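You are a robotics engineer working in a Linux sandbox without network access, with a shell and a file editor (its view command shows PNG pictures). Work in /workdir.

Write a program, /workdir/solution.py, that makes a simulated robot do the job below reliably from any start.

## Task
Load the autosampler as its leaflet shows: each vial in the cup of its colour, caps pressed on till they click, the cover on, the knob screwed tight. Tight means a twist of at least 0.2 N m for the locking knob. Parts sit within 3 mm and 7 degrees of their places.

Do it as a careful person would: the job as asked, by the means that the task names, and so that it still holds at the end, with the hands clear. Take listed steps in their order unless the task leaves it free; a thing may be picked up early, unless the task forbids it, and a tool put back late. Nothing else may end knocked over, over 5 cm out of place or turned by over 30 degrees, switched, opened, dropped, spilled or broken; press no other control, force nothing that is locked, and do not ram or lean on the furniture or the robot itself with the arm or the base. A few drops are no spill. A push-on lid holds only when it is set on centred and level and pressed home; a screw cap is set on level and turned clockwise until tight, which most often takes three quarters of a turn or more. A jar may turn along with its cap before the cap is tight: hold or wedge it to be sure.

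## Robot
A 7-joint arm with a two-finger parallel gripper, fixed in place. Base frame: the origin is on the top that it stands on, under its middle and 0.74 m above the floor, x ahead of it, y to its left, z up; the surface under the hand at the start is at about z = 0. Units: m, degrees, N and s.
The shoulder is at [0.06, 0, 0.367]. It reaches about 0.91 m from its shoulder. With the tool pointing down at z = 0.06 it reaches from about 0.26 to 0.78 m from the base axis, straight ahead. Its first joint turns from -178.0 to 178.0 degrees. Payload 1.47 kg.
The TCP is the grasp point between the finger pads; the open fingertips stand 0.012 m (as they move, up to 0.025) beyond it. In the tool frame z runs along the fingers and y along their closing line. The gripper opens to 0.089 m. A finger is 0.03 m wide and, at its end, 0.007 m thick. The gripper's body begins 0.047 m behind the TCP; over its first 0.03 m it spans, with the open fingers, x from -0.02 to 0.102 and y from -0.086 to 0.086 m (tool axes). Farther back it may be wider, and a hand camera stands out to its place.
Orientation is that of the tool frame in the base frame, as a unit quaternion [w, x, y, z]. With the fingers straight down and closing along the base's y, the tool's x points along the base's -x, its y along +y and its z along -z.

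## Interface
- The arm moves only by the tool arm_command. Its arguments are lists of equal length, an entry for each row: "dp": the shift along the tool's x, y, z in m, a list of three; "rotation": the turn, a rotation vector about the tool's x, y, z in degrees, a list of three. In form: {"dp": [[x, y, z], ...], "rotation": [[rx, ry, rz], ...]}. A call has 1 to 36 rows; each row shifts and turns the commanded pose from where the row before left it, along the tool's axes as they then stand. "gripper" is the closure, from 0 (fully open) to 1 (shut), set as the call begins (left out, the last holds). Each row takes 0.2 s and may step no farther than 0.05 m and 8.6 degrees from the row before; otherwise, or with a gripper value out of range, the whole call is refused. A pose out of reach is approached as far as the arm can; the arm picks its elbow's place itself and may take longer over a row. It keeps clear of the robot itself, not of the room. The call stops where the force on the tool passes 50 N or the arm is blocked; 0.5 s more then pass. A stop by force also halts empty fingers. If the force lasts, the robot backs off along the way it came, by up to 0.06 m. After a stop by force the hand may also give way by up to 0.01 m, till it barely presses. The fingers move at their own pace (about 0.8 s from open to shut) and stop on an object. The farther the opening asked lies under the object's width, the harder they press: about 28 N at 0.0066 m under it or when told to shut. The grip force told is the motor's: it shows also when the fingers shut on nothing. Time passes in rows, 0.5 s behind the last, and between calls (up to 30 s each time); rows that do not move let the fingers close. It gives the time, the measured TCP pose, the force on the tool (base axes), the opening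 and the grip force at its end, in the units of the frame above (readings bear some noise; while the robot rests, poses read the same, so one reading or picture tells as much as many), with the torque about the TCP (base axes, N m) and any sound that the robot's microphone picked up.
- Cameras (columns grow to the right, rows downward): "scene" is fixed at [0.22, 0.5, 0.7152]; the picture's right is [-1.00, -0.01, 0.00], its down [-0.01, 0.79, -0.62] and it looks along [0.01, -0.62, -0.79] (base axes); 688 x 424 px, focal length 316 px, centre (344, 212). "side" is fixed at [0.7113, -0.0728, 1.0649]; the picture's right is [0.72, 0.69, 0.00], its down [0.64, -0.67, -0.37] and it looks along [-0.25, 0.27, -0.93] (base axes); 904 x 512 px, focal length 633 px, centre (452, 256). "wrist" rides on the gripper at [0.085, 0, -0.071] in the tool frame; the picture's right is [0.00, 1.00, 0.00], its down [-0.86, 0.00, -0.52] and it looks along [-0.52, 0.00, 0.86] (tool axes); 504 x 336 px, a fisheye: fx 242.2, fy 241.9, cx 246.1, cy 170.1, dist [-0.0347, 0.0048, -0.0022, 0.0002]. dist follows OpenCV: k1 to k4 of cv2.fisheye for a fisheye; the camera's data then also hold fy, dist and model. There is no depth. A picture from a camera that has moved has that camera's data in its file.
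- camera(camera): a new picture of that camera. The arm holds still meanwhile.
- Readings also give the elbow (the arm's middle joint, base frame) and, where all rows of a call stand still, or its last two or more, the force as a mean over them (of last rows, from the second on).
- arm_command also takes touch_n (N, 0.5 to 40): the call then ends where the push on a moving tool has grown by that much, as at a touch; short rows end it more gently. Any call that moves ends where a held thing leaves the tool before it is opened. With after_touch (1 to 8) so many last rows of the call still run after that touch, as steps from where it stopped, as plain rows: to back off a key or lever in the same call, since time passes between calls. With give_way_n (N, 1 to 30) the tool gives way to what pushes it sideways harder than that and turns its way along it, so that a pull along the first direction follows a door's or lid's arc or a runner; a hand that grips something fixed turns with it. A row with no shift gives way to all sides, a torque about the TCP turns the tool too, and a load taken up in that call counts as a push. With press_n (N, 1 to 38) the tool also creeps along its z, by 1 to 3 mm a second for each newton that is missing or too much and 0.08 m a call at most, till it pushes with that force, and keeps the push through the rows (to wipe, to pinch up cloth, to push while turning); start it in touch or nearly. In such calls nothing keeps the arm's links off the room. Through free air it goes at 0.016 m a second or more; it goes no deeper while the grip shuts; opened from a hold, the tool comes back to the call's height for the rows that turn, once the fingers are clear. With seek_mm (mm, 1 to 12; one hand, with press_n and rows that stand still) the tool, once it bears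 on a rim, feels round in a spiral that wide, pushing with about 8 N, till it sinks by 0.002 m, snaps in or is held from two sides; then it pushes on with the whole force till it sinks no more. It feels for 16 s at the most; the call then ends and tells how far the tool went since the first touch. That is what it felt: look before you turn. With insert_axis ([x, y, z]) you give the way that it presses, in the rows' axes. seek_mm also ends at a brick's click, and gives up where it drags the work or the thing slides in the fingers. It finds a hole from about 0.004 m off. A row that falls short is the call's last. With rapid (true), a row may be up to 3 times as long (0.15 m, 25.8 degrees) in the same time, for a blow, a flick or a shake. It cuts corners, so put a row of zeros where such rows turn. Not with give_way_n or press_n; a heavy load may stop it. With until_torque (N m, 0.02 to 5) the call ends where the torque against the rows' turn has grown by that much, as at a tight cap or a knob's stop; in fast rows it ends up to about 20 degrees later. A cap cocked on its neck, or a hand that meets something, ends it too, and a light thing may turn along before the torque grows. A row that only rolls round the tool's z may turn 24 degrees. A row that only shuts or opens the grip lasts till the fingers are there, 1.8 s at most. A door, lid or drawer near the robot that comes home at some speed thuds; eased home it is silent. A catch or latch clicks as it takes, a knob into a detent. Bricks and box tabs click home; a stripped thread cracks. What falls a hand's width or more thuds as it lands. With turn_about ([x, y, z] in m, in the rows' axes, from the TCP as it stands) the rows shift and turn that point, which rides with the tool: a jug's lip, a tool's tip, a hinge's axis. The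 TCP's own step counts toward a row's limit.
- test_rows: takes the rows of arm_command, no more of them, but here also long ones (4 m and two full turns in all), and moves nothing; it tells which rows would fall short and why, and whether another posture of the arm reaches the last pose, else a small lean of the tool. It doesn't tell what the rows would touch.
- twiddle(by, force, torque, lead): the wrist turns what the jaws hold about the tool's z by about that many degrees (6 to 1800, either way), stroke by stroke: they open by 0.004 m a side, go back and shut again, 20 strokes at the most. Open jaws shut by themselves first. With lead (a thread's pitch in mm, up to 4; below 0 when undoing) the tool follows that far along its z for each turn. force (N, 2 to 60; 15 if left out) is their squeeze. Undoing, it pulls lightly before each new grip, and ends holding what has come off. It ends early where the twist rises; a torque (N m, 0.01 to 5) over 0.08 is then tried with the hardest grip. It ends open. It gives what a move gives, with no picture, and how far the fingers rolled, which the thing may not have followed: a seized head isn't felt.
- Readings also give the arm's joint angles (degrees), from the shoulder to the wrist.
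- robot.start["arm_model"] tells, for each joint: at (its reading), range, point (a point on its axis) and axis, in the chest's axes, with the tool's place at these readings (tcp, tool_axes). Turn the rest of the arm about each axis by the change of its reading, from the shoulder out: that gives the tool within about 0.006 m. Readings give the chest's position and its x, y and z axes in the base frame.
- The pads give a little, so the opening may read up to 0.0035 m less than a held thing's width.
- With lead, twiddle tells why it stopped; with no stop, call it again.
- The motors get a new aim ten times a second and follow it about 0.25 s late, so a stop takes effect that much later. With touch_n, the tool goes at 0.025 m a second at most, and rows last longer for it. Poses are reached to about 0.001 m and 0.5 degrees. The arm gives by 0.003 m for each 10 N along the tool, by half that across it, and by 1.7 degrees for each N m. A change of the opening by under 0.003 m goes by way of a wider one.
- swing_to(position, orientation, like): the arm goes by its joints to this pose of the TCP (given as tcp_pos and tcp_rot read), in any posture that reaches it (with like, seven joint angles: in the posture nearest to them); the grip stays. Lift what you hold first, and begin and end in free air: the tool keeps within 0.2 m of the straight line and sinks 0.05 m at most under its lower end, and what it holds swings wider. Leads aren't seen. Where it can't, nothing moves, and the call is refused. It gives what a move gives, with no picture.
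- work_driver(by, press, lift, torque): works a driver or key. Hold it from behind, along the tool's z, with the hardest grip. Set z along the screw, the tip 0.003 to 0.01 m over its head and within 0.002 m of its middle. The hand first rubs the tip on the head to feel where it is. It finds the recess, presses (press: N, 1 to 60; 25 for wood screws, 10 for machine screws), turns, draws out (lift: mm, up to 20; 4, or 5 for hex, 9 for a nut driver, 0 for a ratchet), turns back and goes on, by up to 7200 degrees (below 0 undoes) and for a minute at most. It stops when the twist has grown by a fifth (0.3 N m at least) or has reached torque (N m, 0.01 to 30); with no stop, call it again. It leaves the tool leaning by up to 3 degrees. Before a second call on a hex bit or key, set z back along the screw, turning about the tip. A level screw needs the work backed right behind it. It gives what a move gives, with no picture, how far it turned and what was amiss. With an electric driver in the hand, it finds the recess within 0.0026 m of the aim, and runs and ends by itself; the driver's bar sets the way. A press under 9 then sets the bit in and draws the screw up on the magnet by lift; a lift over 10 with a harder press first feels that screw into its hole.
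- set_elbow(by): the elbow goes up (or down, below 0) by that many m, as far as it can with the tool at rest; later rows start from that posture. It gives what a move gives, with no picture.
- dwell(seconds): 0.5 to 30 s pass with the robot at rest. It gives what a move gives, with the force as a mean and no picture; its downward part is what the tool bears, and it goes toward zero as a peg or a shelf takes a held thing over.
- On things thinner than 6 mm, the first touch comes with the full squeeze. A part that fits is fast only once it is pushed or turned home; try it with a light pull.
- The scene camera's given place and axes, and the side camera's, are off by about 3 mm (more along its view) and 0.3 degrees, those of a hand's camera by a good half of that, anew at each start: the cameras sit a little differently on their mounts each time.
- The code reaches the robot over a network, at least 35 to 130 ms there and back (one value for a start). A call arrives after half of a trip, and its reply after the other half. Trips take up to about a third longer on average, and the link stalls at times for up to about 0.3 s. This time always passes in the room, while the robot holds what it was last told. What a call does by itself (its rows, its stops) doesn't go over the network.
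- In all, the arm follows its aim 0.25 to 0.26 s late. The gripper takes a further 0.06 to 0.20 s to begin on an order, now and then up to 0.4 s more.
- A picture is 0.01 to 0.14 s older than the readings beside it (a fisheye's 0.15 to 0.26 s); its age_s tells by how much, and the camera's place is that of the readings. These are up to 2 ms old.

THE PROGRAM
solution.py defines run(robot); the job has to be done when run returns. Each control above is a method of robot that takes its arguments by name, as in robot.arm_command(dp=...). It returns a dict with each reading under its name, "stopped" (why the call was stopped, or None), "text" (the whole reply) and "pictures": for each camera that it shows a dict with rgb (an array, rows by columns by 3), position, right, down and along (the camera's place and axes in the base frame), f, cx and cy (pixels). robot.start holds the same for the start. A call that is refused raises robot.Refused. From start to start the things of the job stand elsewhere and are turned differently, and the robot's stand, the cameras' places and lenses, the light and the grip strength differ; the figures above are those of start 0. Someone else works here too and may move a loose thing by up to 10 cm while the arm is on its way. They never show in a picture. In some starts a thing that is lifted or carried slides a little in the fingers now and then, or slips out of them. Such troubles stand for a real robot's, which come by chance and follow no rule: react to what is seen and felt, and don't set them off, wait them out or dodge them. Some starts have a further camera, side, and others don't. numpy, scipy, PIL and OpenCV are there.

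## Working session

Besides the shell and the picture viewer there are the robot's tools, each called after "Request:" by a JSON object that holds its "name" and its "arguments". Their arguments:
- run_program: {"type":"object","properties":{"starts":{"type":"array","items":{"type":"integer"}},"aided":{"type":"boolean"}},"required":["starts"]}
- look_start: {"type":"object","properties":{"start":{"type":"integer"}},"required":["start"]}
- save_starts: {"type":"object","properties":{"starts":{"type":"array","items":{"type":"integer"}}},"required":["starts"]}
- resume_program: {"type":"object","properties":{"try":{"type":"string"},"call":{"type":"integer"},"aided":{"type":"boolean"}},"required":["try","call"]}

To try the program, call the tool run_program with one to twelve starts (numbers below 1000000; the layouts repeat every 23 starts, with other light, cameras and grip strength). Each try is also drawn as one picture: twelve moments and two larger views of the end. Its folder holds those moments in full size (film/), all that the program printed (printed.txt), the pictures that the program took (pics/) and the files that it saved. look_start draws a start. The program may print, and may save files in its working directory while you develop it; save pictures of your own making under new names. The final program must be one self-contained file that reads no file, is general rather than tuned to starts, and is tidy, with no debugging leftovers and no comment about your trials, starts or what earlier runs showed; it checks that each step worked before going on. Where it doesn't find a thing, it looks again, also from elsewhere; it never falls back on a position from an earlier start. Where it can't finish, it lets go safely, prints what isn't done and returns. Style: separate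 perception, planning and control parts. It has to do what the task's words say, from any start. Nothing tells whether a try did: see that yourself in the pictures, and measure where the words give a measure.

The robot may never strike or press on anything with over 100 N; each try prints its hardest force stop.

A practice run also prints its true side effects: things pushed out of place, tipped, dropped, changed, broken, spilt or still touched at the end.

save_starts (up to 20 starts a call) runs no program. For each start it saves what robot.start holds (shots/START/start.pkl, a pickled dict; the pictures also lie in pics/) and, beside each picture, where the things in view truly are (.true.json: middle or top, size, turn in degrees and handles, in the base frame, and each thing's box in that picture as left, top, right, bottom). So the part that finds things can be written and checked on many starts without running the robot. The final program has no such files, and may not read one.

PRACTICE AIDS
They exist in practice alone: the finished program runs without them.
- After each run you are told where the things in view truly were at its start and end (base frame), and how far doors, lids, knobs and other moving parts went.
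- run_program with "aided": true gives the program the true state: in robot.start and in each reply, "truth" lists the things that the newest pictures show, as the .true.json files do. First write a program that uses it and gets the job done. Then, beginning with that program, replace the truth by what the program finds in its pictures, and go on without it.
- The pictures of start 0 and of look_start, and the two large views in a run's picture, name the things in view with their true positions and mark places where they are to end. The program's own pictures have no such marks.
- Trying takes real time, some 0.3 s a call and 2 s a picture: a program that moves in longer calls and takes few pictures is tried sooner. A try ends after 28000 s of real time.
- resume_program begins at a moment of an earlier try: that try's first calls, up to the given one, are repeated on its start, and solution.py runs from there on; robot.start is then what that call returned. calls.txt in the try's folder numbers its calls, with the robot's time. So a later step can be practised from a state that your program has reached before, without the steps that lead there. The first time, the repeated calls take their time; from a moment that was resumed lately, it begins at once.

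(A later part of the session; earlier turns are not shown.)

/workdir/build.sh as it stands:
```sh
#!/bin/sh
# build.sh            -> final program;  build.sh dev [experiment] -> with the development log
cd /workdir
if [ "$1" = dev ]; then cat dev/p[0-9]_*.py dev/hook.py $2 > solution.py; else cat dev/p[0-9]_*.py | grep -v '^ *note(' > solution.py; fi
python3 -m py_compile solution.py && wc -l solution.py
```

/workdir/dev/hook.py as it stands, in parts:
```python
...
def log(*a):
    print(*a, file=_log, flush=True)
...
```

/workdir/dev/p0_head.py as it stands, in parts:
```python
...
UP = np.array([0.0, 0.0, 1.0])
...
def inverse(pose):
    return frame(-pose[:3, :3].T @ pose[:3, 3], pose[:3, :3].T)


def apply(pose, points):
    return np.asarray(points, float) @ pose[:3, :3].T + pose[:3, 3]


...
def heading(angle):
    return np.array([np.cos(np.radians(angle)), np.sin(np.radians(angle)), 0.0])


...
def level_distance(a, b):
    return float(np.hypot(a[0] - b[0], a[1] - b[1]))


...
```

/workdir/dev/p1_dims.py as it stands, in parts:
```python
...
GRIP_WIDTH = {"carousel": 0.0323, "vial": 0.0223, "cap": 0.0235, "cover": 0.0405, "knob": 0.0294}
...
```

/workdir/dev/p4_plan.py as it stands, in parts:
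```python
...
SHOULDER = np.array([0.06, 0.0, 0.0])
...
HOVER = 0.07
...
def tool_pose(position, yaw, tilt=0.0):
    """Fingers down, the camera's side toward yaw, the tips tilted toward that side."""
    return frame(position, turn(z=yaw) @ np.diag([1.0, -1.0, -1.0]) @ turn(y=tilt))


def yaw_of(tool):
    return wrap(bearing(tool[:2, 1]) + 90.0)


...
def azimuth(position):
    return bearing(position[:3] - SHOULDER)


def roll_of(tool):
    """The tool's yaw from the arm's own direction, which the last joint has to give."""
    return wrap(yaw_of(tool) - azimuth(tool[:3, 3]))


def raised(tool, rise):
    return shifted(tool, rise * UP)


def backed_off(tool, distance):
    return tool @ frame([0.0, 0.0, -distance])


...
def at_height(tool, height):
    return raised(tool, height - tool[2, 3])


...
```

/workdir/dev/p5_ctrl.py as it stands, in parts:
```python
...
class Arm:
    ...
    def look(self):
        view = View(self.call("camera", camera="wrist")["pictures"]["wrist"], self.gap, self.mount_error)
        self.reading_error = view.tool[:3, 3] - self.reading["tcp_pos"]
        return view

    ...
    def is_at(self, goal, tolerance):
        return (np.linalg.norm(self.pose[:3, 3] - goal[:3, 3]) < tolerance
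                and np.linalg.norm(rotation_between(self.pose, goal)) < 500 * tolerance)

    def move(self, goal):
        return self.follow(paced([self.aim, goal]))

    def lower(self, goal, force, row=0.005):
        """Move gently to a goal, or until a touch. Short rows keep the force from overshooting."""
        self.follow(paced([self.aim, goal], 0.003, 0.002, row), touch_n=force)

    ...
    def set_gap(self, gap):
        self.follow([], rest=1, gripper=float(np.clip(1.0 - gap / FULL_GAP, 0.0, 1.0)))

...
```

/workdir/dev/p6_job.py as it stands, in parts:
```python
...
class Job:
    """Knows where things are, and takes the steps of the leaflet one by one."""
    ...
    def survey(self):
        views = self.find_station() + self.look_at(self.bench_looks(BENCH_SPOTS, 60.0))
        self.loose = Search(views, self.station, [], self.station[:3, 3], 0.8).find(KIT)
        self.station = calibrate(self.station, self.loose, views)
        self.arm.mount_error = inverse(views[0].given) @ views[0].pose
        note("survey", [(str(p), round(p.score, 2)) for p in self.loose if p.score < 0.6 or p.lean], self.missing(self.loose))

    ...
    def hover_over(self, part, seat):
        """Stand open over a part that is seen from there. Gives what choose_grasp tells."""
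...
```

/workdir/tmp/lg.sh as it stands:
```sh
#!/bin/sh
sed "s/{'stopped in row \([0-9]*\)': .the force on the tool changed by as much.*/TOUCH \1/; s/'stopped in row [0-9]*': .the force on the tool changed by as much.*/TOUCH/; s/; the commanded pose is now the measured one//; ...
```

```bash
cd /workdir; cat tmp/pic.py | head -20; sh tmp/lg.sh runs/025_start109 180 | awk '/INJECT DROP orange/{n=1} n' | grep -E "picture|hover|near|TROUBLE|picked|gripper': 1.0" | head -30; sh tmp/lg.sh runs/025_start104 180 | awk '/SLOT blue cap at cup 3/{n=1} n' | grep -E "picture|hover|near|TROUBLE|picked|gripper': 1.0|TOUCH" | head -20;  sh tmp/lg.sh runs/025_start108 180 | awk '/INJECT DROP/{n++} n>=2' | head -48
```

```text
# pic.py out scale cols RUN:n[,n..][:x,y,z,half] ...   (picture numbers as in log.txt)
exec(open('/workdir/dev/devutil.py').read())
ims=[];labs=[]; sc=float(sys.argv[1]); cols=int(sys.argv[2])
for a in sys.argv[3:]:
    p=a.split(':'); d='runs/'+p[0]
    f=[x for x in sorted(glob.glob(d+'/pics/*wrist.png')) if not x.endswith('000_wrist.png')]
    n=len(open(d+'/views.jsonl').readlines()); f=f[-n:]
    for k in p[1].split(','):
        im=cv2.imread(f[int(k)-1])
        if len(p)>2: x0,y0,x1,y1=map(int,p[2].split(',')); im=im[y0:y1,x0:x1]
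        im=cv2.resize(im,None,fx=sc,fy=sc,interpolation=cv2.INTER_CUBIC); cv2.putText(im,p[0][4:].replace('start','s')+':'+k,(2,12),0,0.45,(0,255,255),1); ims.append(im)
while len(ims)%cols: ims.append(ims[0]*0)
cv2.imwrite('tmp/m1.png',np.vstack([np.hstack(ims[k:k+cols]) for k in range(0,len(ims),cols)]))
 #487 1028.9 n1 {'gripper': 1.0} -> [370.1 182. 141.9] r-0 t-41.6 F [0. 0. 0.] g0.0/16 q3=-14 
TROUBLE it slipped out of the fingers
 #489 picture 124 rerr [-0.3 -0.4 -0. ] pose-aim [0.1 0.5 0.1]
 #491 picture 125 rerr [-0.5 -0.8 -0.2] pose-aim [-0.3 -0.4 -0. ]
near [('orange knob', 0.65, 0.0, array([0.3481, 0.2133, 0.01 ]))]
 #494 picture 126 rerr [-0.2 -0.8 0.1] pose-aim [ 0. -0.1 0.3]
hover orange knob was [348.1 213.3 0. ] d [4.3 0.1 0. ] rot [0. 0. 0.] score 0.61
 #497 picture 127 rerr [-0. -0.7 -0. ] pose-aim [ 0.6 0.3 -0.1]
hover orange knob was [352.4 213.4 0. ] d [2. 3.2 0. ] rot [0. 0. 0.] score 0.53
 #500 picture 128 rerr [-0.2 -0.9 -0.2] pose-aim [-0. -0.3 0. ]
hover orange knob was [354.4 216.6 0. ] d [-5.6 -6.5 0. ] rot [0. 0. 0.] score 0.56
 #503 picture 129 rerr [ 0. -0.8 -0. ] pose-aim [-0. -0. 0.3]
hover orange knob was [348.8 210.1 0. ] d [5.4 6.5 0. ] rot [0. 0. 0.] score 0.54
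TROUBLE it does not stay in one place
 #506 picture 130 rerr [-0.2 -0.6 0.2] pose-aim [-0.3 0.2 0.1]
hover orange knob was [354.3 216.5 0. ] d [-1.4 -2.9 0. ] rot [0. 0. 0.] score 0.59
 #509 picture 131 rerr [ 0. -0.7 0. ] pose-aim [ 0.3 0. -0.2]
hover orange knob was [352.8 213.7 0. ] d [1.3 2.2 0. ] rot [0. 0. 0.] score 0.53
 #512 1066.1 n1 {'gripper': 1.0} -> [354.5 216.1 28.6] r1 t0.1 F [-0. 0.1 -0.1] g20.4/25 q3=-4 
TROUBLE the fingers did not close squarely on it
 #517 picture 132 rerr [ 0.2 -0.5 0.2] pose-aim [0.2 0.2 0.2]
hover orange knob was [354.1 215.9 0. ] d [-3.9 -6.9 0. ] rot [0. 0. 0.] score 0.52
 #520 picture 133 rerr [-0.2 -1. -0. ] pose-aim [-0.2 -0.4 -0.1]
hover orange knob was [350.2 209. 0. ] d [-6.1 3.9 0. ] rot [0. 0. 0.] score 0.56
 #523 picture 134 rerr [-0.2 -0.5 -0.1] pose-aim [-0.1 0.4 -0.2]
hover orange knob was [344.1 212.9 0. ] d [ 0.3 -0.8 0. ] rot [0. 0. 0.] score 0.60
 #526 1086.1 n1 {'gripper': 1.0} -> [343.7 212.1 29.1] r1 t0.1 F [ 0.2 -0.2 0.2] g20.0/25 q3=-4 
TROUBLE the fingers did not close squarely on it
 #531 picture 135 rerr [-0.1 -0.5 -0.3] pose-aim [ 0. 0.2 -0. ]
hover orange knob was [344.4 212.1 0. ] d [-3.4 3.6 0. ] rot [0. 0. 0.] score 0.55
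 #254 picture 73 rerr [ 0.4 -0.7 0.2] pose-aim [ 0.2 -0. 0.1]
TROUBLE it is no longer there
 #256 picture 74 rerr [ 0.2 -0.6 -0.1] pose-aim [-0. 0. -0.1]
 #258 picture 75 rerr [ 0.5 -0.5 -0.5] pose-aim [-0.1 0.1 -0.6]
near [('blue cap', 0.65, 0.0, array([0.3579, 0.0441, 0.012 ]))]
 #261 picture 76 rerr [ 0.3 -0.2 0.3] pose-aim [-0.1 0.2 0.8]
hover blue cap was [357.9 44.1 6. ] d [-0.5 0. 0. ] rot [0. 0. 0.] score 0.60
 #263 566.4 n13 {'touch_n': 4.0} -> [357.8 44.7 42.8] r6 t-0.2 F [-0.3 -0.6 0.1] g40.7/0 q3=1 TOUCH 10
TROUBLE the fingers did not close squarely on it
 #268 picture 77 rerr [ 0.2 -0.8 -0.2] pose-aim [-0.2 -0.4 -0.5]
hover blue cap was [357.4 44.2 6. ] d [ 3.4 -5.5 0. ] rot [0. 0. 0.] score 0.58
 #271 picture 78 rerr [ 0.3 -0.3 -0.3] pose-aim [-0.1 0.1 -0.3]
hover blue cap was [360.8 38.7 6. ] d [-0. 0.2 0. ] rot [0. 0. 0.] score 0.62
 #273 580.7 n13 {'touch_n': 4.0} -> [360.9 39.5 47.4] r8 t0.1 F [ 0.3 -0.3 -0.6] g40.7/0 q3=3 TOUCH 9
TROUBLE the fingers did not close squarely on it
 #278 picture 79 rerr [ 0.2 -0.3 -0.2] pose-aim [-0.2 -0.1 -0.1]
hover blue cap was [360.8 38.9 6. ] d [ 3.1 -5.2 0. ] rot [0. 0. 0.] score 0.86
 #281 picture 80 rerr [ 0.3 -0.5 0.1] pose-aim [-0. 0.1 0.3]
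hover blue cap was [363.9 33.6 6. ] d [-0.3 0.1 0. ] rot [0. 0. 0.] score 0.87
 #283 595.2 n13 {'touch_n': 4.0} -> [363.9 33. 42. ] r9 t0.0 F [-0.6 -1.2 0.7] g40.7/0 q3=2 TOUCH 10
INJECT DROP blue cap [423. 243. 84.]
 #283 623.9 n1 {'gripper': 0.511} -> [423.4 243.4 84.3] r3 t26.6 F [ 0. 0. -0.] g43.7/0 q3=0 
 #284 626.1 n8 -> [422.7 244.3 114.8] r3 t26.6 F [ 0.2 0.2 -0.3] g43.7/0 q3=1 
 #285 627.6 n1 {'gripper': 1.0} -> [422.8 244.3 114.7] r3 t26.6 F [-0.2 -0. 0.4] g0.0/22 q3=1 
TROUBLE it slipped out of the fingers
SLOT blue cap at cup 4
 #286 632.1 n19 -> [452. 237.6 178.8] r-42 t-9.9 F [ 0.2 -0.1 0.2] g0.0/22 q3=-21 
 #287 picture 78 rerr [-0.1 0.5 -0.2] pose-aim [ 0. -0.4 0.2]
 #288 637.1 n21 -> [428.4 273.5 178.4] r42 t-10.0 F [ 0. -0.1 -0. ] g0.0/22 q3=-11 
 #289 picture 79 rerr [-0.2 0.6 -0.4] pose-aim [-0.1 0.1 -0.2]
near []
 #290 640.0 n1 {'gripper': 0.545} -> [428.4 273.6 178.1] r42 t-10.0 F [-0.1 -0.3 -0. ] g39.8/0 q3=-11 
 #291 646.1 n27 -> [302.6 88.1 102.2] r-57 t-0.1 F [-0.3 -0.1 0. ] g39.8/0 q3=-21 
 #292 picture 80 rerr [-0.2 0.3 -0.5] pose-aim [ 0.1 -0.5 -0.2]
hover blue cap was [301.8 88.9 6. ] d [-0.3 0.1 0. ] rot [0. 0. 0.] score 0.91
 #293 648.3 n7 -> [302.2 88.9 78.2] r-57 t0.2 F [-0. -0.4 0.1] g39.8/0 q3=-19 
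 #294 651.5 n13 {'touch_n': 4.0} -> [301. 88.2 32.4] r-58 t0.2 F [-0.1 -0. -0.1] g39.8/0 q3=8 
 #295 652.7 n3 {'touch_n': 4.0} -> [301.6 89. 32.4] r-58 t-0.3 F [-0.1 0.4 0.1] g39.8/0 q3=8 
 #296 654.0 n1 {'gripper': 1.0} -> [301.5 89.1 32.3] r-58 t-0.3 F [-0.2 0.1 0.4] g24.0/28 q3=8 
 #297 picture 81 rerr [-0.1 0.5 0.1] pose-aim [0.1 0.3 0.1]
picked blue cap was [301.5 89. 6. ] d [ 0.2 0.2 -0. ] rot [ -0. 0. 142.3] score 0.70
 #298 660.5 n28 -> [586. 64.8 143.3] r2 t-0.4 F [-0.2 0.2 -0.2] g11.3/25 q3=-28 
TROUBLE it slipped out of the fingers
SLOT blue cap at cup 4
 #299 664.6 n17 -> [609.9 46.4 214.5] r-43 t-9.9 F [-0.4 0.2 0.2] g11.3/25 q3=-37 
 #300 picture 82 rerr [-0. 0.5 -0.3] pose-aim [ 0.1 0. -0.4]
 #301 669.6 n21 -> [604.6 89.3 214.9] r42 t-9.8 F [ 0.1 0.1 -0.1] g10.6/25 q3=-24 
 #302 picture 83 rerr [-0.3 0.4 0.1] pose-aim [-0.2 0.2 0.6]
near []
 #303 picture 84 rerr [-0.2 0.4 0.2] pose-aim [-0.1 0.2 0.7]
seated blue cap was [585. 64.1 100. ] d [ 2.5 -1.8 0. ] rot [0. 0. 0.] score 0.09
 #304 676.0 n21 -> [606.6 46.9 231.8] r-43 t-20.0 F [-0.1 0.3 0.2] g10.6/25 q3=-34 
 #305 picture 85 rerr [-0.4 0.8 -0.3] pose-aim [-0.4 0.3 -0.4]
 #306 681.2 n22 -> [561.8 33.9 228.8] r48 t10.0 F [-0.2 0.3 -0. ] g10.6/25 q3=-26 
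 #307 picture 86 rerr [-0. 0.7 -0.1] pose-aim [ 0.4 -0.1 0.2]
seated blue cap was [585.3 64.2 100. ] d [3.1 2.3 0. ] rot [0. 0. 0.] score 0.43
 #308 682.7 n1 {'gripper': 0.545} -> [562.2 33.8 229. ] r48 t10.0 F [-0.1 -0.4 0.2] g40.7/0 q3=-26 {'heard': 'thud'}
 #309 686.4 n15 -> [586. 65.2 195.7] r1 t0.1 F [ 0.1 -0.1 -0. ] g40.7/0 q3=-32 
 #310 picture 87 rerr [-0. 0.4 -0. ] pose-aim [ 0.1 -0.1 -0.2]
hover blue cap was [585.3 64.2 100. ] d [ 4.7 -0.8 12. ] rot [-123.3 -131.1 -0. ] score 0.49
 #311 687.5 n1 {'gripper': 0.545} -> [586.1 64.9 195.8] r1 t0.1 F [ 0.4 -0.1 0. ] g40.7/0 q3=-32 
 #312 691.8 n16 -> [522.9 55.1 174.4] r1 t52.2 F [ 0. -0.3 0.2] g40.7/0 q3=24 
 #313 picture 88 rerr [0.3 0.7 0.1] pose-aim [0.2 0.4 0.4]
hover blue cap was [590. 63.4 112. ] d [-5.6 -0.1 0. ] rot [0. 0. 0.] score 0.42
 #314 692.9 n1 {'gripper': 0.545} -> [523.2 55.4 174.6] r1 t52.0 F [ 0.1 -0.2 0. ] g40.7/0 q3=24 
 #315 694.6 n5 -> [518.4 54.9 174.6] r1 t51.7 F [-0.2 -0.2 -0.2] g40.7/0 q3=24 
 #316 picture 89 rerr [0.1 0.5 0.1] pose-aim [ 0. -0. 0.7]
hover blue cap was [584.5 63.2 112. ] d [-3.4 -1. 0. ] rot [0. 0. 0.] score 0.64
```

```bash
cd /workdir; python3 tmp/pic.py 0.9 3 025_start108:80,81,82,84,87 025_start109:124,126 025_start104:74,76
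```

```text
(no output)
```

View /workdir/tmp/m1.png

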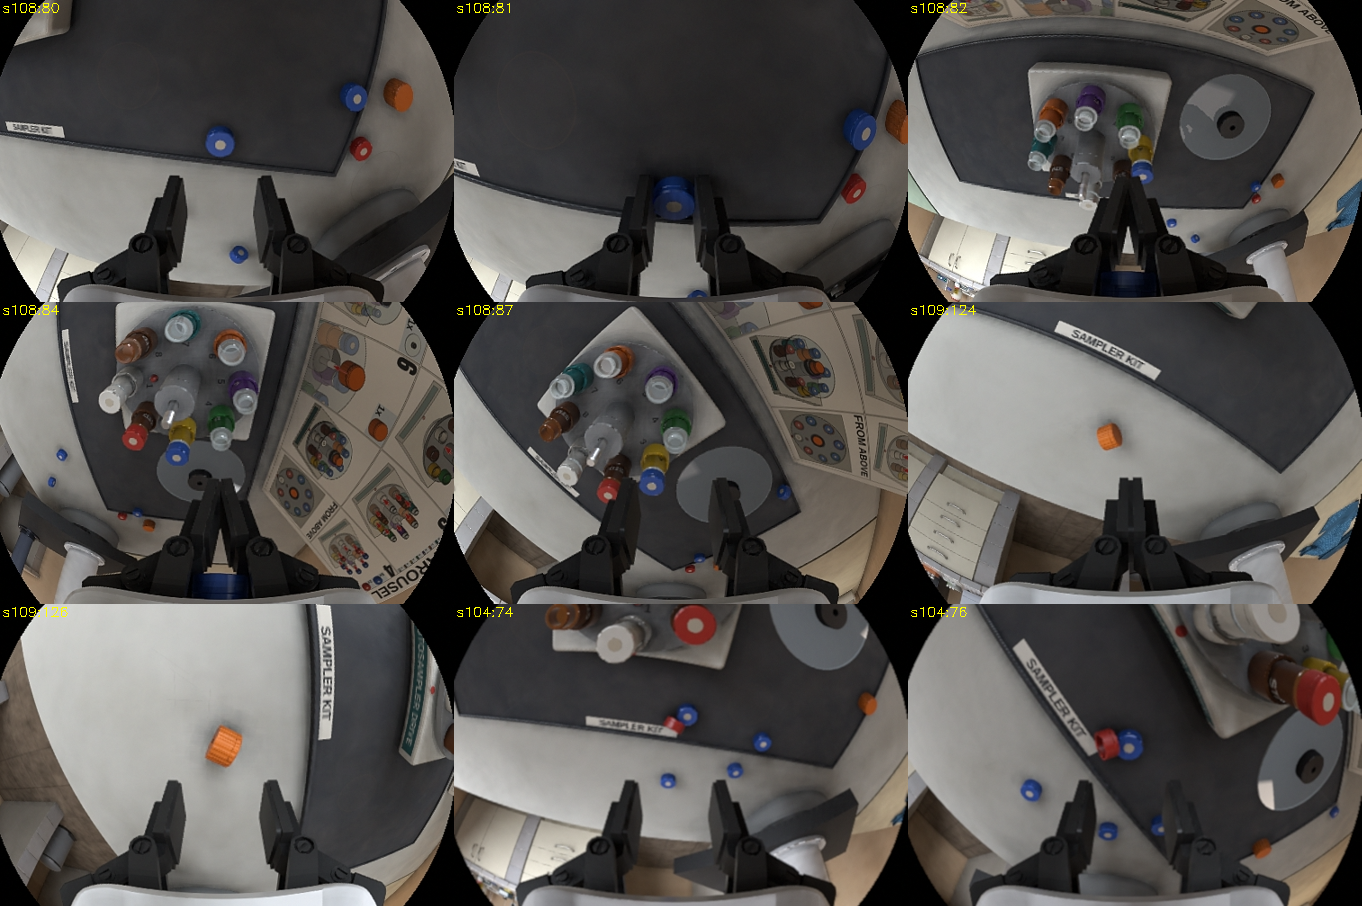

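```bash
cd /workdir; for d in runs/02[015]_*; do sh tmp/lg.sh $d 170 | awk -v d=$d '{a[NR]=$0} /TROUBLE it slipped/{inj=0; for(i=NR-6;i<NR;i++) if(a[i]~/INJECT DROP/) inj=1; if(!inj){print "== " d; for(i=NR-7;i<=NR;i++) print a[i]}}'; done
```

```text
== runs/020_start3
 #291 646.3 n28 -> [ 27.9 259.3 92.8] r-7 t-29.9 F [-0.4 -0. -0.2] g40.2/0 q3=6 
 #292 picture 78 rerr [ 0.4 0.5 -0. ] pose-aim [-0.1 -1.2 0.3]
 #293 648.4 n7 -> [ 28.2 246. 71.7] r-7 t-29.9 F [ 0.2 -0.1 0.1] g40.2/0 q3=6 
 #294 651.5 n13 {'touch_n': 4.0} -> [ 28.4 224.7 32.3] r-8 t-29.9 F [-0.1 0.2 -0.4] g40.2/0 q3=6 
 #295 652.7 n1 {'gripper': 1.0} -> [ 28.4 224.6 32.3] r-8 t-29.9 F [-0.1 -0.1 -0.1] g23.6/25 q3=6 
 #296 picture 79 rerr [ 0.6 0.6 -0.1] pose-aim [ 0.3 -0.7 0.4]
 #297 657.2 n24 -> [ 33.5 355.9 88. ] r-4 t-30.0 F [-0.2 -0.1 -0.2] g0.0/19 q3=5 {'stopped in row 20': 'the held thing left the tool'}
TROUBLE it slipped out of the fingers
== runs/021_start47
 #209 453.4 n7 -> [227.2 -86.1 73.8] r5 t-15.7 F [ 0.1 0.1 -0.1] g40.1/0 q3=-3 
 #210 456.5 n13 {'touch_n': 4.0} -> [215.8 -81.1 30.8] r5 t-15.7 F [ 0.2 0. -0. ] g40.1/0 q3=-3 
 #211 457.9 n1 {'gripper': 1.0} -> [215.7 -81.1 30.8] r5 t-15.7 F [-0. 0. 0.1] g23.4/28 q3=-3 
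 #212 picture 63 rerr [-0.1 0.5 -0.4] pose-aim [-0.7 0.1 0.1]
picked white cap was [215.4 -81.1 -0. ] d [-0.2 -0.1 -0. ] rot [ 0. -0. -0.] score 0.66
 #213 464.3 n28 -> [ 270. -254.9 60.3] r6 t-16.0 F [-0.1 0. -0.2] g23.4/28 q3=-11 
 #214 466.1 n9 {'touch_n': 2.0} -> [ 269.5 -254.8 45.1] r6 t-16.0 F [-0.2 -0.3 1.6] g0.0/22 q3=-10 TOUCH 6
TROUBLE it slipped out of the fingers
== runs/021_start48
hover blue cap was [194.7 -47.9 6. ] d [-0.4 -0.4 0. ] rot [0. 0. 0.] score 0.86
 #238 502.2 n7 -> [212.2 -55.5 78. ] r-2 t-22.4 F [ 0.2 -0.4 -0.2] g40.5/0 q3=-13 
 #239 505.4 n13 {'touch_n': 4.0} -> [196.5 -48.5 35.9] r-3 t-22.4 F [ 0.1 -0.3 -0.1] g40.5/0 q3=-7 
 #240 506.5 n1 {'gripper': 1.0} -> [196.5 -48.5 35.9] r-3 t-22.5 F [ 0. -0.1 -0. ] g23.0/28 q3=-7 
 #241 picture 71 rerr [0.7 0.7 0.1] pose-aim [ 0.3 0.4 -0.5]
picked blue cap was [194.5 -47.6 6. ] d [-2.2 0.4 0. ] rot [-0. 0. -0.] score 0.51
 #242 511.6 n31 -> [379.2 105.3 127.5] r-5 t-22.9 F [-0.3 1. -0.3] g0.0/19 q3=4 {'heard': 'thud', 'stopped in row 22': 'the held thing left the tool'}
TROUBLE it slipped out of the fingers
== runs/025_start108
 #293 648.3 n7 -> [302.2 88.9 78.2] r-57 t0.2 F [-0. -0.4 0.1] g39.8/0 q3=-19 
 #294 651.5 n13 {'touch_n': 4.0} -> [301. 88.2 32.4] r-58 t0.2 F [-0.1 -0. -0.1] g39.8/0 q3=8 
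 #295 652.7 n3 {'touch_n': 4.0} -> [301.6 89. 32.4] r-58 t-0.3 F [-0.1 0.4 0.1] g39.8/0 q3=8 
 #296 654.0 n1 {'gripper': 1.0} -> [301.5 89.1 32.3] r-58 t-0.3 F [-0.2 0.1 0.4] g24.0/28 q3=8 
 #297 picture 81 rerr [-0.1 0.5 0.1] pose-aim [0.1 0.3 0.1]
picked blue cap was [301.5 89. 6. ] d [ 0.2 0.2 -0. ] rot [ -0. 0. 142.3] score 0.70
 #298 660.5 n28 -> [586. 64.8 143.3] r2 t-0.4 F [-0.2 0.2 -0.2] g11.3/25 q3=-28 
TROUBLE it slipped out of the fingers
== runs/025_start111
 #364 806.0 n7 -> [565.9 142.2 63.7] r-23 t51.9 F [ 0.2 0.2 -0.3] g40.5/0 q3=-2 
 #365 809.2 n13 {'touch_n': 4.0} -> [601.3 138. 36. ] r-22 t52.1 F [0.1 0. 0. ] g40.5/0 q3=4 
 #366 810.5 n3 {'touch_n': 4.0} -> [601. 138.5 36. ] r-22 t51.9 F [ 0.3 -0.3 -0.4] g40.5/0 q3=4 
 #367 811.7 n1 {'gripper': 1.0} -> [601. 138.5 35.9] r-22 t51.9 F [0.2 0.2 0. ] g23.0/28 q3=4 
 #368 picture 98 rerr [0.7 0.7 0.2] pose-aim [0.1 0.1 0.1]
picked blue cap was [612.9 137.1 18. ] d [ 0. 0.1 -0. ] rot [ 0. 0. -172.7] score 0.81
 #369 815.5 n36 -> [607.3 133.7 126.4] r-27 t39.3 F [ 0.6 -0.7 0.7] g0.0/21 q3=-1 {'stopped in row 15': 'the held thing left the tool'}
TROUBLE it slipped out of the fingers
```

```bash
cd /workdir; cat > dev/e12.py <<'E'

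# ---- experiment: how steadily does a cap sit between the pads at different squeezes
def run(robot):
    job = Job(robot); job.survey(); arm = job.arm
    rng = np.random.default_rng()
    def state():
        v = arm.look(); t = v.tool
        caps = [o for o in arm.truth if 'cap' in o['name'] and 'centre' in o and np.linalg.norm(np.array(o['centre']) - apply(t, [0, 0, 0.01])) < 0.05]
        if not caps: return None
        o = min(caps, key=lambda o: np.linalg.norm(np.array(o['centre']) - apply(t, [0, 0, 0.02])))
        return np.round(apply(inverse(t), o['centre']) * 1e3, 1).tolist() + [o['tilt'], round(arm.gap * 1e3, 1), arm.reading['grip_force']]
    known = [o['centre'] for o in robot.start['truth'] if 'cap' in o['name']]
    caps = [p for p in job.loose if p.kind == 'cap' and 0.28 < level_distance(p.middle, SHOULDER) < 0.66 and min(level_distance(p.middle, c) for c in known) < 0.01]
    unders = [0.03, 0.0045, 0.003]
    for k in range(9):
        if not caps: break
        part = caps[k % len(caps)]; under = unders[(k + k // 3) % 3]
        try:
            tool, lean = job.hover_over(part, None)
            if lean is not None: continue
            arm.move(backed_off(tool, HOVER - 0.025)); arm.lower(tool, 4.0)
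            if not arm.is_at(tool, 0.001): arm.lower(tool, 4.0)
            arm.set_gap(max(0.0, GRIP_WIDTH['cap'] - under))
            rows = [state()]
            up = at_height(arm.aim, 0.16); arm.move(up); rows.append(state())
            far = tool_pose(SHOULDER + 0.45 * heading(azimuth(up[:3, 3]) + rng.choice([-25, 25])) + 0.24 * UP, yaw_of(up) - 0.5 * roll_of(up))
            for _ in range(2):
                arm.move(far); arm.move(up)
            rows.append(state())
            log('GRIP', under, rows)
            arm.move(raised(tool, 0.02)); arm.lower(raised(tool, 0.0), 2.0, 0.002); arm.set_gap(0.04); arm.move(raised(tool, 0.05))
        except Trouble as t:
            log('TROUBLE', t); caps.remove(part)
E
sh build.sh dev dev/e12.py
```

```text
1833 solution.py
```

Request:
{"name": "run_program", "arguments": {"starts": [108,111,103,110,48,54], "aided": true}}

```text
start 108: the program ran to its end; ended at 487 s after 184 calls; force stops 0; side effects: none; picture: runs/026_start108/film.png
truly, at the start (base frame, m): vial carousel middle [0.735, 0.242, 0.039], turned -132.0 degrees; blank vial middle [0.446, 0.192, 0.032], turned 62.0 degrees; standard vial middle [0.459, 0.356, 0.026], turned 111.0 degrees; autosampler vial middle [0.659, 0.329, 0.032], turned 79.0 degrees; autosampler vial middle [0.388, 0.306, 0.026], turned 177.0 degrees; autosampler vial middle [0.509, 0.448, 0.026], turned -141.0 degrees; autosampler vial middle [0.635, 0.298, 0.032], turned 141.0 degrees; autosampler vial middle [0.466, 0.41, 0.026], turned -43.0 degrees; standard vial middle [0.622, 0.505, 0.026], turned 41.0 degrees; carousel cover middle [0.463, -0.032, 0.015], turned -135.0 degrees; snap cap middle [0.311, -0.171, 0.006], turned -11.0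 degrees; snap cap middle [0.531, 0.291, 0.012], turned 54.0 degrees; snap cap middle [0.413, 0.266, 0.006], turned 44.0 degrees; snap cap middle [0.302, 0.088, 0.012], turned 7.0 degrees; snap cap middle [0.269, -0.031, 0.012], turned 41.0 degrees; snap cap middle [0.496, 0.22, 0.012], turned 150.0 degrees
truly, at the end (base frame, m): vial carousel middle [0.735, 0.242, 0.039], turned -132.0 degrees; blank vial middle [0.446, 0.192, 0.032], turned 62.0 degrees; standard vial middle [0.459, 0.356, 0.026], turned 111.0 degrees; autosampler vial middle [0.659, 0.329, 0.032], turned 79.0 degrees; autosampler vial middle [0.388, 0.306, 0.026], turned 177.0 degrees; autosampler vial middle [0.509, 0.448, 0.026], turned -141.0 degrees; autosampler vial middle [0.635, 0.298, 0.032], turned 141.0 degrees; autosampler vial middle [0.466, 0.41, 0.026], turned -43.0 degrees; standard vial middle [0.622, 0.505, 0.026], turned 41.0 degrees; carousel cover middle [0.463, -0.032, 0.015], turned -135.0 degrees; snap cap middle [0.325, -0.165, 0.006], turned -28.0 degrees; snap cap middle [0.531, 0.292, 0.012], turned 54.0 degrees; snap cap middle [0.413, 0.269, 0.006], turned 41.0 degrees; snap cap middle [0.302, 0.088, 0.012], turned 7.0 degrees; snap cap middle [0.269, -0.031, 0.012], turned 41.0 degrees; snap cap middle [0.497, 0.218, 0.012], turned 148.0 degrees

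start 111: the program ran to its end; ended at 447 s after 172 calls; force stops 0; side effects: none; picture: runs/026_start111/film.png
truly, at the start (base frame, m): vial carousel middle [0.675, 0.109, 0.039], turned -135.0 degrees; blank vial middle [0.509, 0.322, 0.026], turned 48.0 degrees; standard vial middle [0.64, 0.23, 0.032], turned 31.0 degrees; autosampler vial middle [0.372, 0.254, 0.026], turned 117.0 degrees; autosampler vial middle [0.431, 0.128, 0.032], turned 74.0 degrees; autosampler vial middle [0.419, 0.209, 0.026], turned 138.0 degrees; autosampler vial middle [0.607, 0.293, 0.032], turned -16.0 degrees; autosampler vial middle [0.467, 0.105, 0.032], turned -46.0 degrees; standard vial middle [0.498, 0.188, 0.032], turned 54.0 degrees; carousel cover middle [0.392, -0.173, 0.015], turned -135.0 degrees; snap cap middle [0.309, -0.104, 0.012], turned -9.0 degrees; snap cap middle [0.385, 0.098, 0.012], turned 54.0 degrees; snap cap middle [0.348, 0.174, 0.006], turned -107.0 degrees; snap cap middle [0.098, -0.187, 0.006], turned 1.0 degrees; snap cap middle [0.344, 0.001, 0.012], turned -50.0 degrees; snap cap middle [0.376, 0.037, 0.012], turned -67.0 degrees
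truly, at the end (base frame, m): vial carousel middle [0.675, 0.109, 0.039], turned -135.0 degrees; blank vial middle [0.509, 0.322, 0.026], turned 48.0 degrees; standard vial middle [0.64, 0.23, 0.032], turned 31.0 degrees; autosampler vial middle [0.372, 0.254, 0.026], turned 117.0 degrees; autosampler vial middle [0.431, 0.128, 0.032], turned 74.0 degrees; autosampler vial middle [0.419, 0.209, 0.026], turned 138.0 degrees; autosampler vial middle [0.607, 0.293, 0.032], turned -16.0 degrees; autosampler vial middle [0.467, 0.105, 0.032], turned -46.0 degrees; standard vial middle [0.498, 0.188, 0.032], turned 54.0 degrees; carousel cover middle [0.392, -0.173, 0.015], turned -135.0 degrees; snap cap middle [0.309, -0.104, 0.012], turned -9.0 degrees; snap cap middle [0.415, 0.027, 0.018], turned 42.0 degrees; snap cap middle [0.314, 0.224, 0.006], turned -104.0 degrees; snap cap middle [0.098, -0.187, 0.006], turned 1.0 degrees; snap cap middle [0.343, 0.001, 0.012], turned -50.0 degrees; snap cap middle [0.378, 0.038, 0.012], turned -68.0 degrees

start 103: the program ran to its end; ended at 402 s after 154 calls; force stops 0; side effects: none; picture: runs/026_start103/film.png
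truly, at the start (base frame, m): vial carousel middle [0.746, 0.18, 0.039], turned -135.0 degrees; blank vial middle [0.513, 0.211, 0.032], turned 68.0 degrees; standard vial middle [0.594, 0.266, 0.032], turned -29.0 degrees; autosampler vial middle [0.635, 0.246, 0.032], turned 102.0 degrees; autosampler vial middle [0.538, 0.379, 0.026], turned -46.0 degrees; autosampler vial middle [0.558, 0.436, 0.026], turned 71.0 degrees; autosampler vial middle [0.455, 0.329, 0.026], turned 179.0 degrees; autosampler vial middle [0.547, 0.23, 0.032], turned -134.0 degrees; standard vial middle [0.443, 0.248, 0.026], turned 169.0 degrees; carousel cover middle [0.463, -0.103, 0.015], turned -135.0 degrees; snap cap middle [0.494, 0.151, 0.012], turned 119.0 degrees; snap cap middle [0.385, 0.111, 0.012], turned -39.0 degrees; snap cap middle [0.433, 0.076, 0.012], turned 120.0 degrees; snap cap middle [0.337, 0.147, 0.006], turned 104.0 degrees; snap cap middle [0.535, 0.177, 0.012], turned -133.0 degrees; snap cap middle [0.233, -0.228, 0.006], turned 180.0 degrees
truly, at the end (base frame, m): vial carousel middle [0.746, 0.18, 0.039], turned -135.0 degrees; blank vial middle [0.513, 0.211, 0.032], turned 68.0 degrees; standard vial middle [0.594, 0.266, 0.032], turned -29.0 degrees; autosampler vial middle [0.635, 0.246, 0.032], turned 102.0 degrees; autosampler vial middle [0.538, 0.379, 0.026], turned -46.0 degrees; autosampler vial middle [0.558, 0.436, 0.026], turned 71.0 degrees; autosampler vial middle [0.455, 0.329, 0.026], turned 179.0 degrees; autosampler vial middle [0.547, 0.23, 0.032], turned -134.0 degrees; standard vial middle [0.443, 0.248, 0.026], turned 169.0 degrees; carousel cover middle [0.463, -0.103, 0.015], turned -135.0 degrees; snap cap middle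 [0.51, -0.015, 0.012], turned 108.0 degrees; snap cap middle [0.385, 0.111, 0.012], turned -39.0 degrees; snap cap middle [0.434, 0.077, 0.012], turned 119.0 degrees; snap cap middle [0.358, 0.201, 0.006], turned 111.0 degrees; snap cap middle [0.535, 0.175, 0.012], turned -136.0 degrees; snap cap middle [0.233, -0.227, 0.006], turned 179.0 degrees

start 110: the program ran to its end; ended at 431 s after 168 calls; force stops 0; side effects: none; picture: runs/026_start110/film.png
truly, at the start (base frame, m): vial carousel middle [0.746, 0.18, 0.039], turned -135.0 degrees; blank vial middle [0.56, 0.194, 0.032], turned 120.0 degrees; standard vial middle [0.682, 0.369, 0.032], turned -116.0 degrees; autosampler vial middle [0.451, 0.352, 0.026], turned -90.0 degrees; autosampler vial middle [0.59, 0.3, 0.032], turned -73.0 degrees; autosampler vial middle [0.496, 0.218, 0.032], turned 67.0 degrees; autosampler vial middle [0.79, 0.312, 0.032], turned 24.0 degrees; autosampler vial middle [0.56, 0.395, 0.026], turned -87.0 degrees; standard vial middle [0.529, 0.167, 0.032], turned 14.0 degrees; carousel cover middle [0.463, -0.103, 0.015], turned -135.0 degrees; snap cap middle [0.463, 0.172, 0.012], turned 173.0 degrees; snap cap middle [0.419, 0.14, 0.012], turned 17.0 degrees; snap cap middle [0.418, 0.255, 0.006], turned 11.0 degrees; snap cap middle [0.205, -0.121, 0.006], turned 170.0 degrees; snap cap middle [0.46, 0.101, 0.012], turned -9.0 degrees; snap cap middle [0.375, 0.071, 0.012], turned 72.0 degrees
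truly, at the end (base frame, m): vial carousel middle [0.746, 0.18, 0.039], turned -135.0 degrees; blank vial middle [0.56, 0.194, 0.032], turned 120.0 degrees; standard vial middle [0.682, 0.369, 0.032], turned -116.0 degrees; autosampler vial middle [0.451, 0.352, 0.026], turned -90.0 degrees; autosampler vial middle [0.59, 0.3, 0.032], turned -73.0 degrees; autosampler vial middle [0.496, 0.218, 0.032], turned 67.0 degrees; autosampler vial middle [0.79, 0.312, 0.032], turned 24.0 degrees; autosampler vial middle [0.56, 0.395, 0.026], turned -87.0 degrees; standard vial middle [0.529, 0.167, 0.032], turned 14.0 degrees; carousel cover middle [0.463, -0.103, 0.015], turned -135.0 degrees; snap cap middle [0.463, 0.172, 0.012], turned 175.0 degrees; snap cap middle [0.418, 0.14, 0.012], turned 16.0 degrees; snap cap middle [0.418, 0.255, 0.006], turned 11.0 degrees; snap cap middle [0.205, -0.121, 0.006], turned 170.0 degrees; snap cap middle [0.46, 0.102, 0.012], turned -9.0 degrees; snap cap middle [0.477, -0.07, 0.015], turned 51.0 degrees

start 48: the program ran to its end; ended at 501 s after 197 calls; force stops 0; side effects: none; picture: runs/026_start48/film.png
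truly, at the start (base frame, m): vial carousel middle [0.758, -0.15, 0.039], turned 75.0 degrees; blank vial middle [0.742, 0.046, 0.032], turned 6.0 degrees; standard vial middle [0.646, 0.05, 0.032], turned -77.0 degrees; autosampler vial middle [0.793, 0.028, 0.032], turned -180.0 degrees; autosampler vial middle [0.651, 0.114, 0.026], turned 1.0 degrees; autosampler vial middle [0.476, 0.039, 0.032], turned 141.0 degrees; autosampler vial middle [0.725, 0.193, 0.026], turned 173.0 degrees; autosampler vial middle [0.418, 0.163, 0.026], turned -121.0 degrees; standard vial middle [0.603, 0.133, 0.026], turned -87.0 degrees; carousel cover middle [0.305, -0.15, 0.015], turned 180.0 degrees; snap cap middle [0.408, 0.017, 0.012], turned 16.0 degrees; snap cap middle [0.635, -0.011, 0.012], turned -14.0 degrees; snap cap middle [0.096, -0.249, 0.006], turned -140.0 degrees; snap cap middle [0.194, -0.049, 0.012], turned 150.0 degrees; snap cap middle [0.562, 0.023, 0.012], turned 35.0 degrees; snap cap middle [0.113, -0.172, 0.006], turned 142.0 degrees
truly, at the end (base frame, m): vial carousel middle [0.758, -0.15, 0.039], turned 75.0 degrees; blank vial middle [0.742, 0.046, 0.032], turned 6.0 degrees; standard vial middle [0.646, 0.05, 0.032], turned -77.0 degrees; autosampler vial middle [0.793, 0.028, 0.032], turned -180.0 degrees; autosampler vial middle [0.651, 0.114, 0.026], turned 1.0 degrees; autosampler vial middle [0.476, 0.039, 0.032], turned 142.0 degrees; autosampler vial middle [0.725, 0.193, 0.026], turned 173.0 degrees; autosampler vial middle [0.418, 0.163, 0.026], turned -121.0 degrees; standard vial middle [0.603, 0.133, 0.026], turned -87.0 degrees; carousel cover middle [0.305, -0.15, 0.015], turned -180.0 degrees; snap cap middle [0.409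, 0.019, 0.012], turned 14.0 degrees; snap cap middle [0.632, -0.011, 0.012], turned -16.0 degrees; snap cap middle [0.096, -0.249, 0.006], turned -140.0 degrees; snap cap middle [0.194, -0.049, 0.012], turned 150.0 degrees; snap cap middle [0.562, 0.023, 0.012], turned 41.0 degrees; snap cap middle [0.113, -0.172, 0.006], turned 142.0 degrees

start 54: the program ran to its end; ended at 506 s after 201 calls; force stops 0; side effects: none; picture: runs/026_start54/film.png
truly, at the start (base frame, m): vial carousel middle [0.746, 0.18, 0.039], turned -135.0 degrees; blank vial middle [0.802, 0.301, 0.032], turned -105.0 degrees; standard vial middle [0.656, 0.248, 0.032], turned 166.0 degrees; autosampler vial middle [0.633, 0.292, 0.032], turned -31.0 degrees; autosampler vial middle [0.615, 0.345, 0.032], turned 108.0 degrees; autosampler vial middle [0.287, 0.148, 0.026], turned 115.0 degrees; autosampler vial middle [0.336, 0.189, 0.026], turned -129.0 degrees; autosampler vial middle [0.555, 0.245, 0.032], turned 139.0 degrees; standard vial middle [0.481, 0.206, 0.032], turned -105.0 degrees; carousel cover middle [0.463, -0.103, 0.015], turned -135.0 degrees; snap cap middle [0.217, 0.136, 0.006], turned -12.0 degrees; snap cap middle [0.476, 0.358, 0.006], turned -110.0 degrees; snap cap middle [0.303, -0.104, 0.012], turned -9.0 degrees; snap cap middle [0.456, 0.167, 0.012], turned 63.0 degrees; snap cap middle [0.388, 0.22, 0.006], turned -87.0 degrees; snap cap middle [0.316, 0.089, 0.006], turned 113.0 degrees
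truly, at the end (base frame, m): vial carousel middle [0.746, 0.18, 0.039], turned -135.0 degrees; blank vial middle [0.802, 0.301, 0.032], turned -105.0 degrees; standard vial middle [0.656, 0.248, 0.032], turned 166.0 degrees; autosampler vial middle [0.633, 0.292, 0.032], turned -31.0 degrees; autosampler vial middle [0.615, 0.345, 0.032], turned 108.0 degrees; autosampler vial middle [0.287, 0.148, 0.026], turned 115.0 degrees; autosampler vial middle [0.336, 0.189, 0.026], turned -129.0 degrees; autosampler vial middle [0.555, 0.245, 0.032], turned 139.0 degrees; standard vial middle [0.481, 0.206, 0.032], turned -105.0 degrees; carousel cover middle [0.463, -0.103, 0.015], turned -135.0 degrees; snap cap middle [0.217, 0.136, 0.006], turned -12.0 degrees; snap cap middle [0.478, 0.358, 0.006], turned -110.0 degrees; snap cap middle [0.303, -0.104, 0.012], turned -9.0 degrees; snap cap middle [0.458, 0.168, 0.012], turned 60.0 degrees; snap cap middle [0.387, 0.217, 0.006], turned -87.0 degrees; snap cap middle [0.316, 0.089, 0.006], turned 113.0 degrees
```

```bash
cd /workdir; grep -E "^GRIP|TROUBLE|left the tool" runs/026_*/log.txt | sed 's/runs.026_start//; s/.log.txt//; s/np.float64//g' | sort -s -k2,2 | cut -c1-220
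```

```text
108:  #100 277.7 arm_c n18  -> [ 310.2 -174.7  162.3] r-2 t0.1 F [ 0.8 -0.4  0.9] g19.4/0 q3=-15 {'heard': 'thud', 'stopped in row 17': 'the held thing left the tool; the commanded pose is now the measured one'}
111:  #126 339.6 arm_c n18  -> [412.9  62.8 176.4] r-55 t0.3 F [ 0.7  0.5 -0.4] g0.0/23 q3=39 {'heard': 'thud', 'stopped in row 13': 'the held thing left the tool; the commanded pose is now the measured one'}
110:  #44 132.5 arm_c n18  -> [492.3 -89.1 235.1] r21 t0.1 F [ 0.1 -0.3  0. ] g0.0/19 q3=-3 {'heard': 'thud', 'stopped in row 16': 'the held thing left the tool; the commanded pose is now the measured one'}
103:  #50 150.5 arm_c n18  -> [502.1  36.1 207. ] r28 t-0.6 F [-1.3  2.7 -1.6] g18.9/0 q3=30 {'heard': 'thud', 'stopped in row 9': 'the held thing left the tool; the commanded pose is now the measured one'}
103:GRIP 0.003 [[0.9, 1.2, 19.7, 2, 23.1, 6.6], [0.2, 0.7, 20.1, 2, 23.1, 5.9], [0.7, 0.2, 19.7, 2, 23.1, 6.6]]
103:GRIP 0.003 [[1.2, 0.4, 20.9, 1, 22.9, 4.7], [0.7, -0.2, 20.4, 1, 22.9, 4.5], [1.0, -0.3, 22.4, 2, 22.9, 4.7]]
108:GRIP 0.003 [[-0.1, 0.7, 20.1, 2, 23.1, 7.9], [0.1, 0.1, 19.9, 2, 23.1, 7.8], [-0.4, 0.7, 20.3, 2, 23.1, 8.2]]
108:GRIP 0.003 [[-0.1, -0.2, 19.4, 1, 23.6, 8.8], [-0.4, 0.0, 19.6, 1, 23.6, 8.7], [-0.5, 0.7, 19.1, 1, 23.6, 8.6]]
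108:GRIP 0.003 [[0.3, 0.5, 19.4, 1, 23.3, 7.2], [-0.1, 0.5, 19.3, 1, 23.3, 5.9], [0.3, 0.3, 20.2, 1, 23.3, 7.5]]
110:GRIP 0.003 [[-0.8, -1.1, 20.6, 0, 23.7, 8.1], [-0.9, -1.7, 20.8, 0, 23.7, 8.0], [-0.7, -1.2, 20.8, 0, 23.7, 9.0]]
110:GRIP 0.003 [[-0.6, -0.6, 20.8, 1, 23.5, 7.9], [-0.7, 0.3, 21.0, 1, 23.5, 8.6], [-0.2, 0.1, 21.5, 1, 23.5, 8.8]]
110:GRIP 0.003 [[0.2, -0.8, 21.2, 0, 22.9, 8.6], [0.3, -0.9, 21.6, 0, 22.9, 8.0], [-0.4, -0.9, 23.5, 3, 22.9, 8.4]]
111:GRIP 0.003 [[-0.7, 0.8, 19.8, 1, 23.6, 8.0], [-1.0, 1.3, 20.3, 1, 23.6, 8.9], [-0.9, 0.4, 20.1, 2, 23.6, 7.8]]
111:GRIP 0.003 [[-0.5, 1.3, 20.2, 1, 23.2, 7.1], [-1.3, 0.8, 19.9, 1, 23.2, 7.1], [-1.2, 0.7, 21.0, 1, 23.2, 8.2]]
48:GRIP 0.003 [[-0.1, 0.9, 19.6, 2, 23.0, 7.2], [-0.7, 0.6, 19.9, 2, 23.0, 7.2], [-0.3, 0.7, 20.0, 1, 23.0, 7.3]]
48:GRIP 0.003 [[-1.0, 0.8, 19.3, 2, 23.5, 8.2], [-0.8, 0.4, 18.8, 2, 23.5, 7.4], [-0.3, 0.0, 19.0, 2, 23.5, 8.3]]
48:GRIP 0.003 [[-1.3, 0.7, 20.5, 1, 23.2, 6.7], [-1.2, 0.8, 20.4, 1, 23.2, 6.7], [-1.1, 0.8, 21.1, 1, 23.2, 7.6]]
54:GRIP 0.003 [[0.1, -1.0, 19.7, 0, 23.2, 8.1], [0.7, -0.9, 19.2, 0, 23.2, 7.9], [0.1, -1.2, 19.9, 1, 23.2, 7.8]]
54:GRIP 0.003 [[-0.2, -1.0, 21.3, 0, 24.0, 7.9], [0.3, -0.9, 20.8, 0, 24.0, 8.7], [-0.4, -0.8, 21.0, 1, 24.0, 8.7]]
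54:GRIP 0.003 [[-1.8, -0.5, 21.3, 0, 24.0, 7.8], [-1.5, -1.4, 21.5, 0, 24.0, 7.5], [-0.8, -0.6, 20.6, 0, 24.0, 7.6]]
103:GRIP 0.0045 [[0.5, 0.5, 20.3, 2, 23.2, 9.6], [0.1, 0.6, 20.3, 2, 23.2, 9.1], None]
103:GRIP 0.0045 [None, None, None]
103:GRIP 0.0045 [[0.6, -0.6, 19.8, 1, 23.3, 9.2], [1.0, -0.1, 20.2, 2, 23.3, 9.6], [0.6, 0.5, 21.1, 0, 23.3, 9.2]]
108:GRIP 0.0045 [[0.3, 0.5, 21.6, 0, 23.0, 13.4], [-0.2, -0.1, 21.5, 0, 23.0, 13.4], [0.2, 0.8, 22.2, 0, 23.0, 13.5]]
108:GRIP 0.0045 [[1.0, 0.4, 21.4, 0, 23.6, 13.7], [0.8, -0.2, 20.9, 0, 23.6, 14.1], None]
108:GRIP 0.0045 [[0.5, 0.3, 20.9, 2, 23.5, 13.5], [0.4, 0.6, 20.9, 2, 23.5, 13.8], [-0.1, 0.7, 20.3, 2, 23.5, 13.5]]
110:GRIP 0.0045 [[-1.6, -0.8, 19.9, 1, 23.6, 10.7], [-1.3, 0.1, 20.0, 1, 23.6, 10.7], [-1.9, -0.0, 20.3, 2, 23.6, 10.7]]
110:GRIP 0.0045 [[-0.7, -1.2, 19.6, 1, 23.2, 11.1], [-0.8, -1.0, 19.5, 1, 23.2, 10.8], [-0.4, -1.5, 20.1, 1, 23.2, 11.3]]
110:GRIP 0.0045 [[-1.1, -0.5, 20.7, 1, 23.1, 10.2], [-0.9, -0.6, 21.1, 1, 23.1, 10.1], [-1.0, -0.5, 20.5, 1, 23.1, 10.7]]
111:GRIP 0.0045 [[-0.2, 1.2, 20.9, 1, 23.4, 11.5], [-0.5, 1.2, 20.9, 1, 23.4, 11.4], [-0.1, 0.6, 20.8, 1, 23.4, 11.3]]
111:GRIP 0.0045 [[0.2, 1.0, 20.5, 0, 23.4, 13.3], [0.3, 0.6, 20.6, 0, 23.4, 13.9], [0.6, 1.1, 19.8, 0, 23.4, 12.9]]
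48:GRIP 0.0045 [[-0.4, 1.0, 19.4, 4, 23.7, 13.7], [-0.8, -0.1, 18.7, 4, 23.7, 14.0], [-0.5, 0.7, 19.4, 3, 23.7, 13.3]]
48:GRIP 0.0045 [[-0.4, 0.7, 19.3, 4, 24.0, 13.6], [0.6, 0.3, 20.3, 0, 23.1, 12.6], [0.0, 0.3, 19.5, 1, 23.1, 12.8]]
48:GRIP 0.0045 [[-0.4, 1.1, 19.0, 1, 23.1, 11.7], [-0.4, 0.7, 19.5, 1, 23.1, 11.7], [-0.5, 0.3, 19.0, 1, 23.1, 11.9]]
54:GRIP 0.0045 [[-0.2, -0.7, 21.3, 0, 23.7, 11.9], [-0.4, -0.9, 21.1, 0, 23.7, 12.4], [-0.6, -0.7, 20.9, 0, 23.7, 12.0]]
54:GRIP 0.0045 [[-0.3, -0.4, 21.0, 0, 23.4, 12.1], [-0.4, -0.9, 20.5, 0, 23.4, 11.8], [-0.2, -1.0, 20.8, 0, 23.4, 12.0]]
54:GRIP 0.0045 [[-0.4, -0.6, 20.4, 1, 23.4, 10.9], [-0.0, -1.2, 21.1, 1, 23.4, 11.2], [0.2, -0.5, 20.9, 1, 23.4, 11.3]]
103:GRIP 0.03 [[0.2, -0.3, 20.4, 0, 23.2, 23.9], [0.1, -0.2, 21.0, 0, 23.2, 23.9], [-0.3, -0.4, 20.8, 0, 23.2, 24.4]]
108:GRIP 0.03 [[0.4, 0.2, 21.8, 0, 23.8, 27.2], [0.3, 1.1, 22.1, 0, 23.8, 28.4], [0.2, 1.0, 22.3, 0, 23.8, 28.0]]
108:GRIP 0.03 [[0.3, 0.1, 20.3, 0, 23.0, 28.1], [0.4, -0.3, 20.0, 0, 23.0, 27.5], [0.2, -0.2, 20.1, 0, 23.0, 27.7]]
110:GRIP 0.03 [[-0.4, -0.9, 20.0, 2, 23.8, 28.4], [-0.8, -1.1, 19.6, 2, 23.8, 28.4], None]
111:GRIP 0.03 [None, None, None]
111:GRIP 0.03 [[0.5, 0.5, 19.7, 1, 23.4, 28.6], [0.6, 0.9, 20.1, 1, 23.4, 27.8], None]
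111:GRIP 0.03 [[-0.0, 1.1, 19.1, 1, 23.5, 27.7], [0.2, 0.8, 19.1, 1, 23.5, 28.0], [0.9, 1.3, 19.3, 1, 23.5, 27.7]]
48:GRIP 0.03 [[-0.5, 0.8, 19.8, 1, 23.7, 28.1], [-0.3, 1.2, 19.5, 1, 23.7, 28.2], [-0.3, 0.6, 20.2, 1, 23.7, 27.6]]
48:GRIP 0.03 [[0.5, 1.1, 20.5, 1, 23.2, 27.7], [0.4, 0.9, 19.9, 1, 23.2, 27.9], [0.3, 0.8, 20.5, 1, 23.2, 28.0]]
48:GRIP 0.03 [[-0.6, 0.4, 19.6, 2, 23.6, 28.0], [-0.5, 0.4, 19.0, 2, 23.6, 27.2], [-0.4, 0.3, 18.6, 1, 23.3, 28.1]]
54:GRIP 0.03 [[-0.8, -1.0, 21.2, 0, 23.4, 28.0], [-0.2, -1.0, 21.3, 0, 23.4, 27.9], [-1.0, -1.1, 21.2, 0, 23.4, 27.8]]
54:GRIP 0.03 [[0.0, -1.3, 19.7, 1, 23.3, 27.8], [-0.8, -0.5, 19.7, 1, 23.3, 27.4], [-0.8, -0.8, 20.0, 1, 23.3, 28.0]]
54:GRIP 0.03 [[-0.2, -1.0, 20.6, 0, 23.7, 27.7], [-0.2, -0.5, 20.2, 0, 23.7, 27.7], [-0.4, -0.5, 19.9, 0, 23.7, 28.3]]
103:TROUBLE it is no longer there
108:TROUBLE it is no longer there
110:TROUBLE it is no longer there
111:TROUBLE it is no longer there
111:TROUBLE it is no longer there
```

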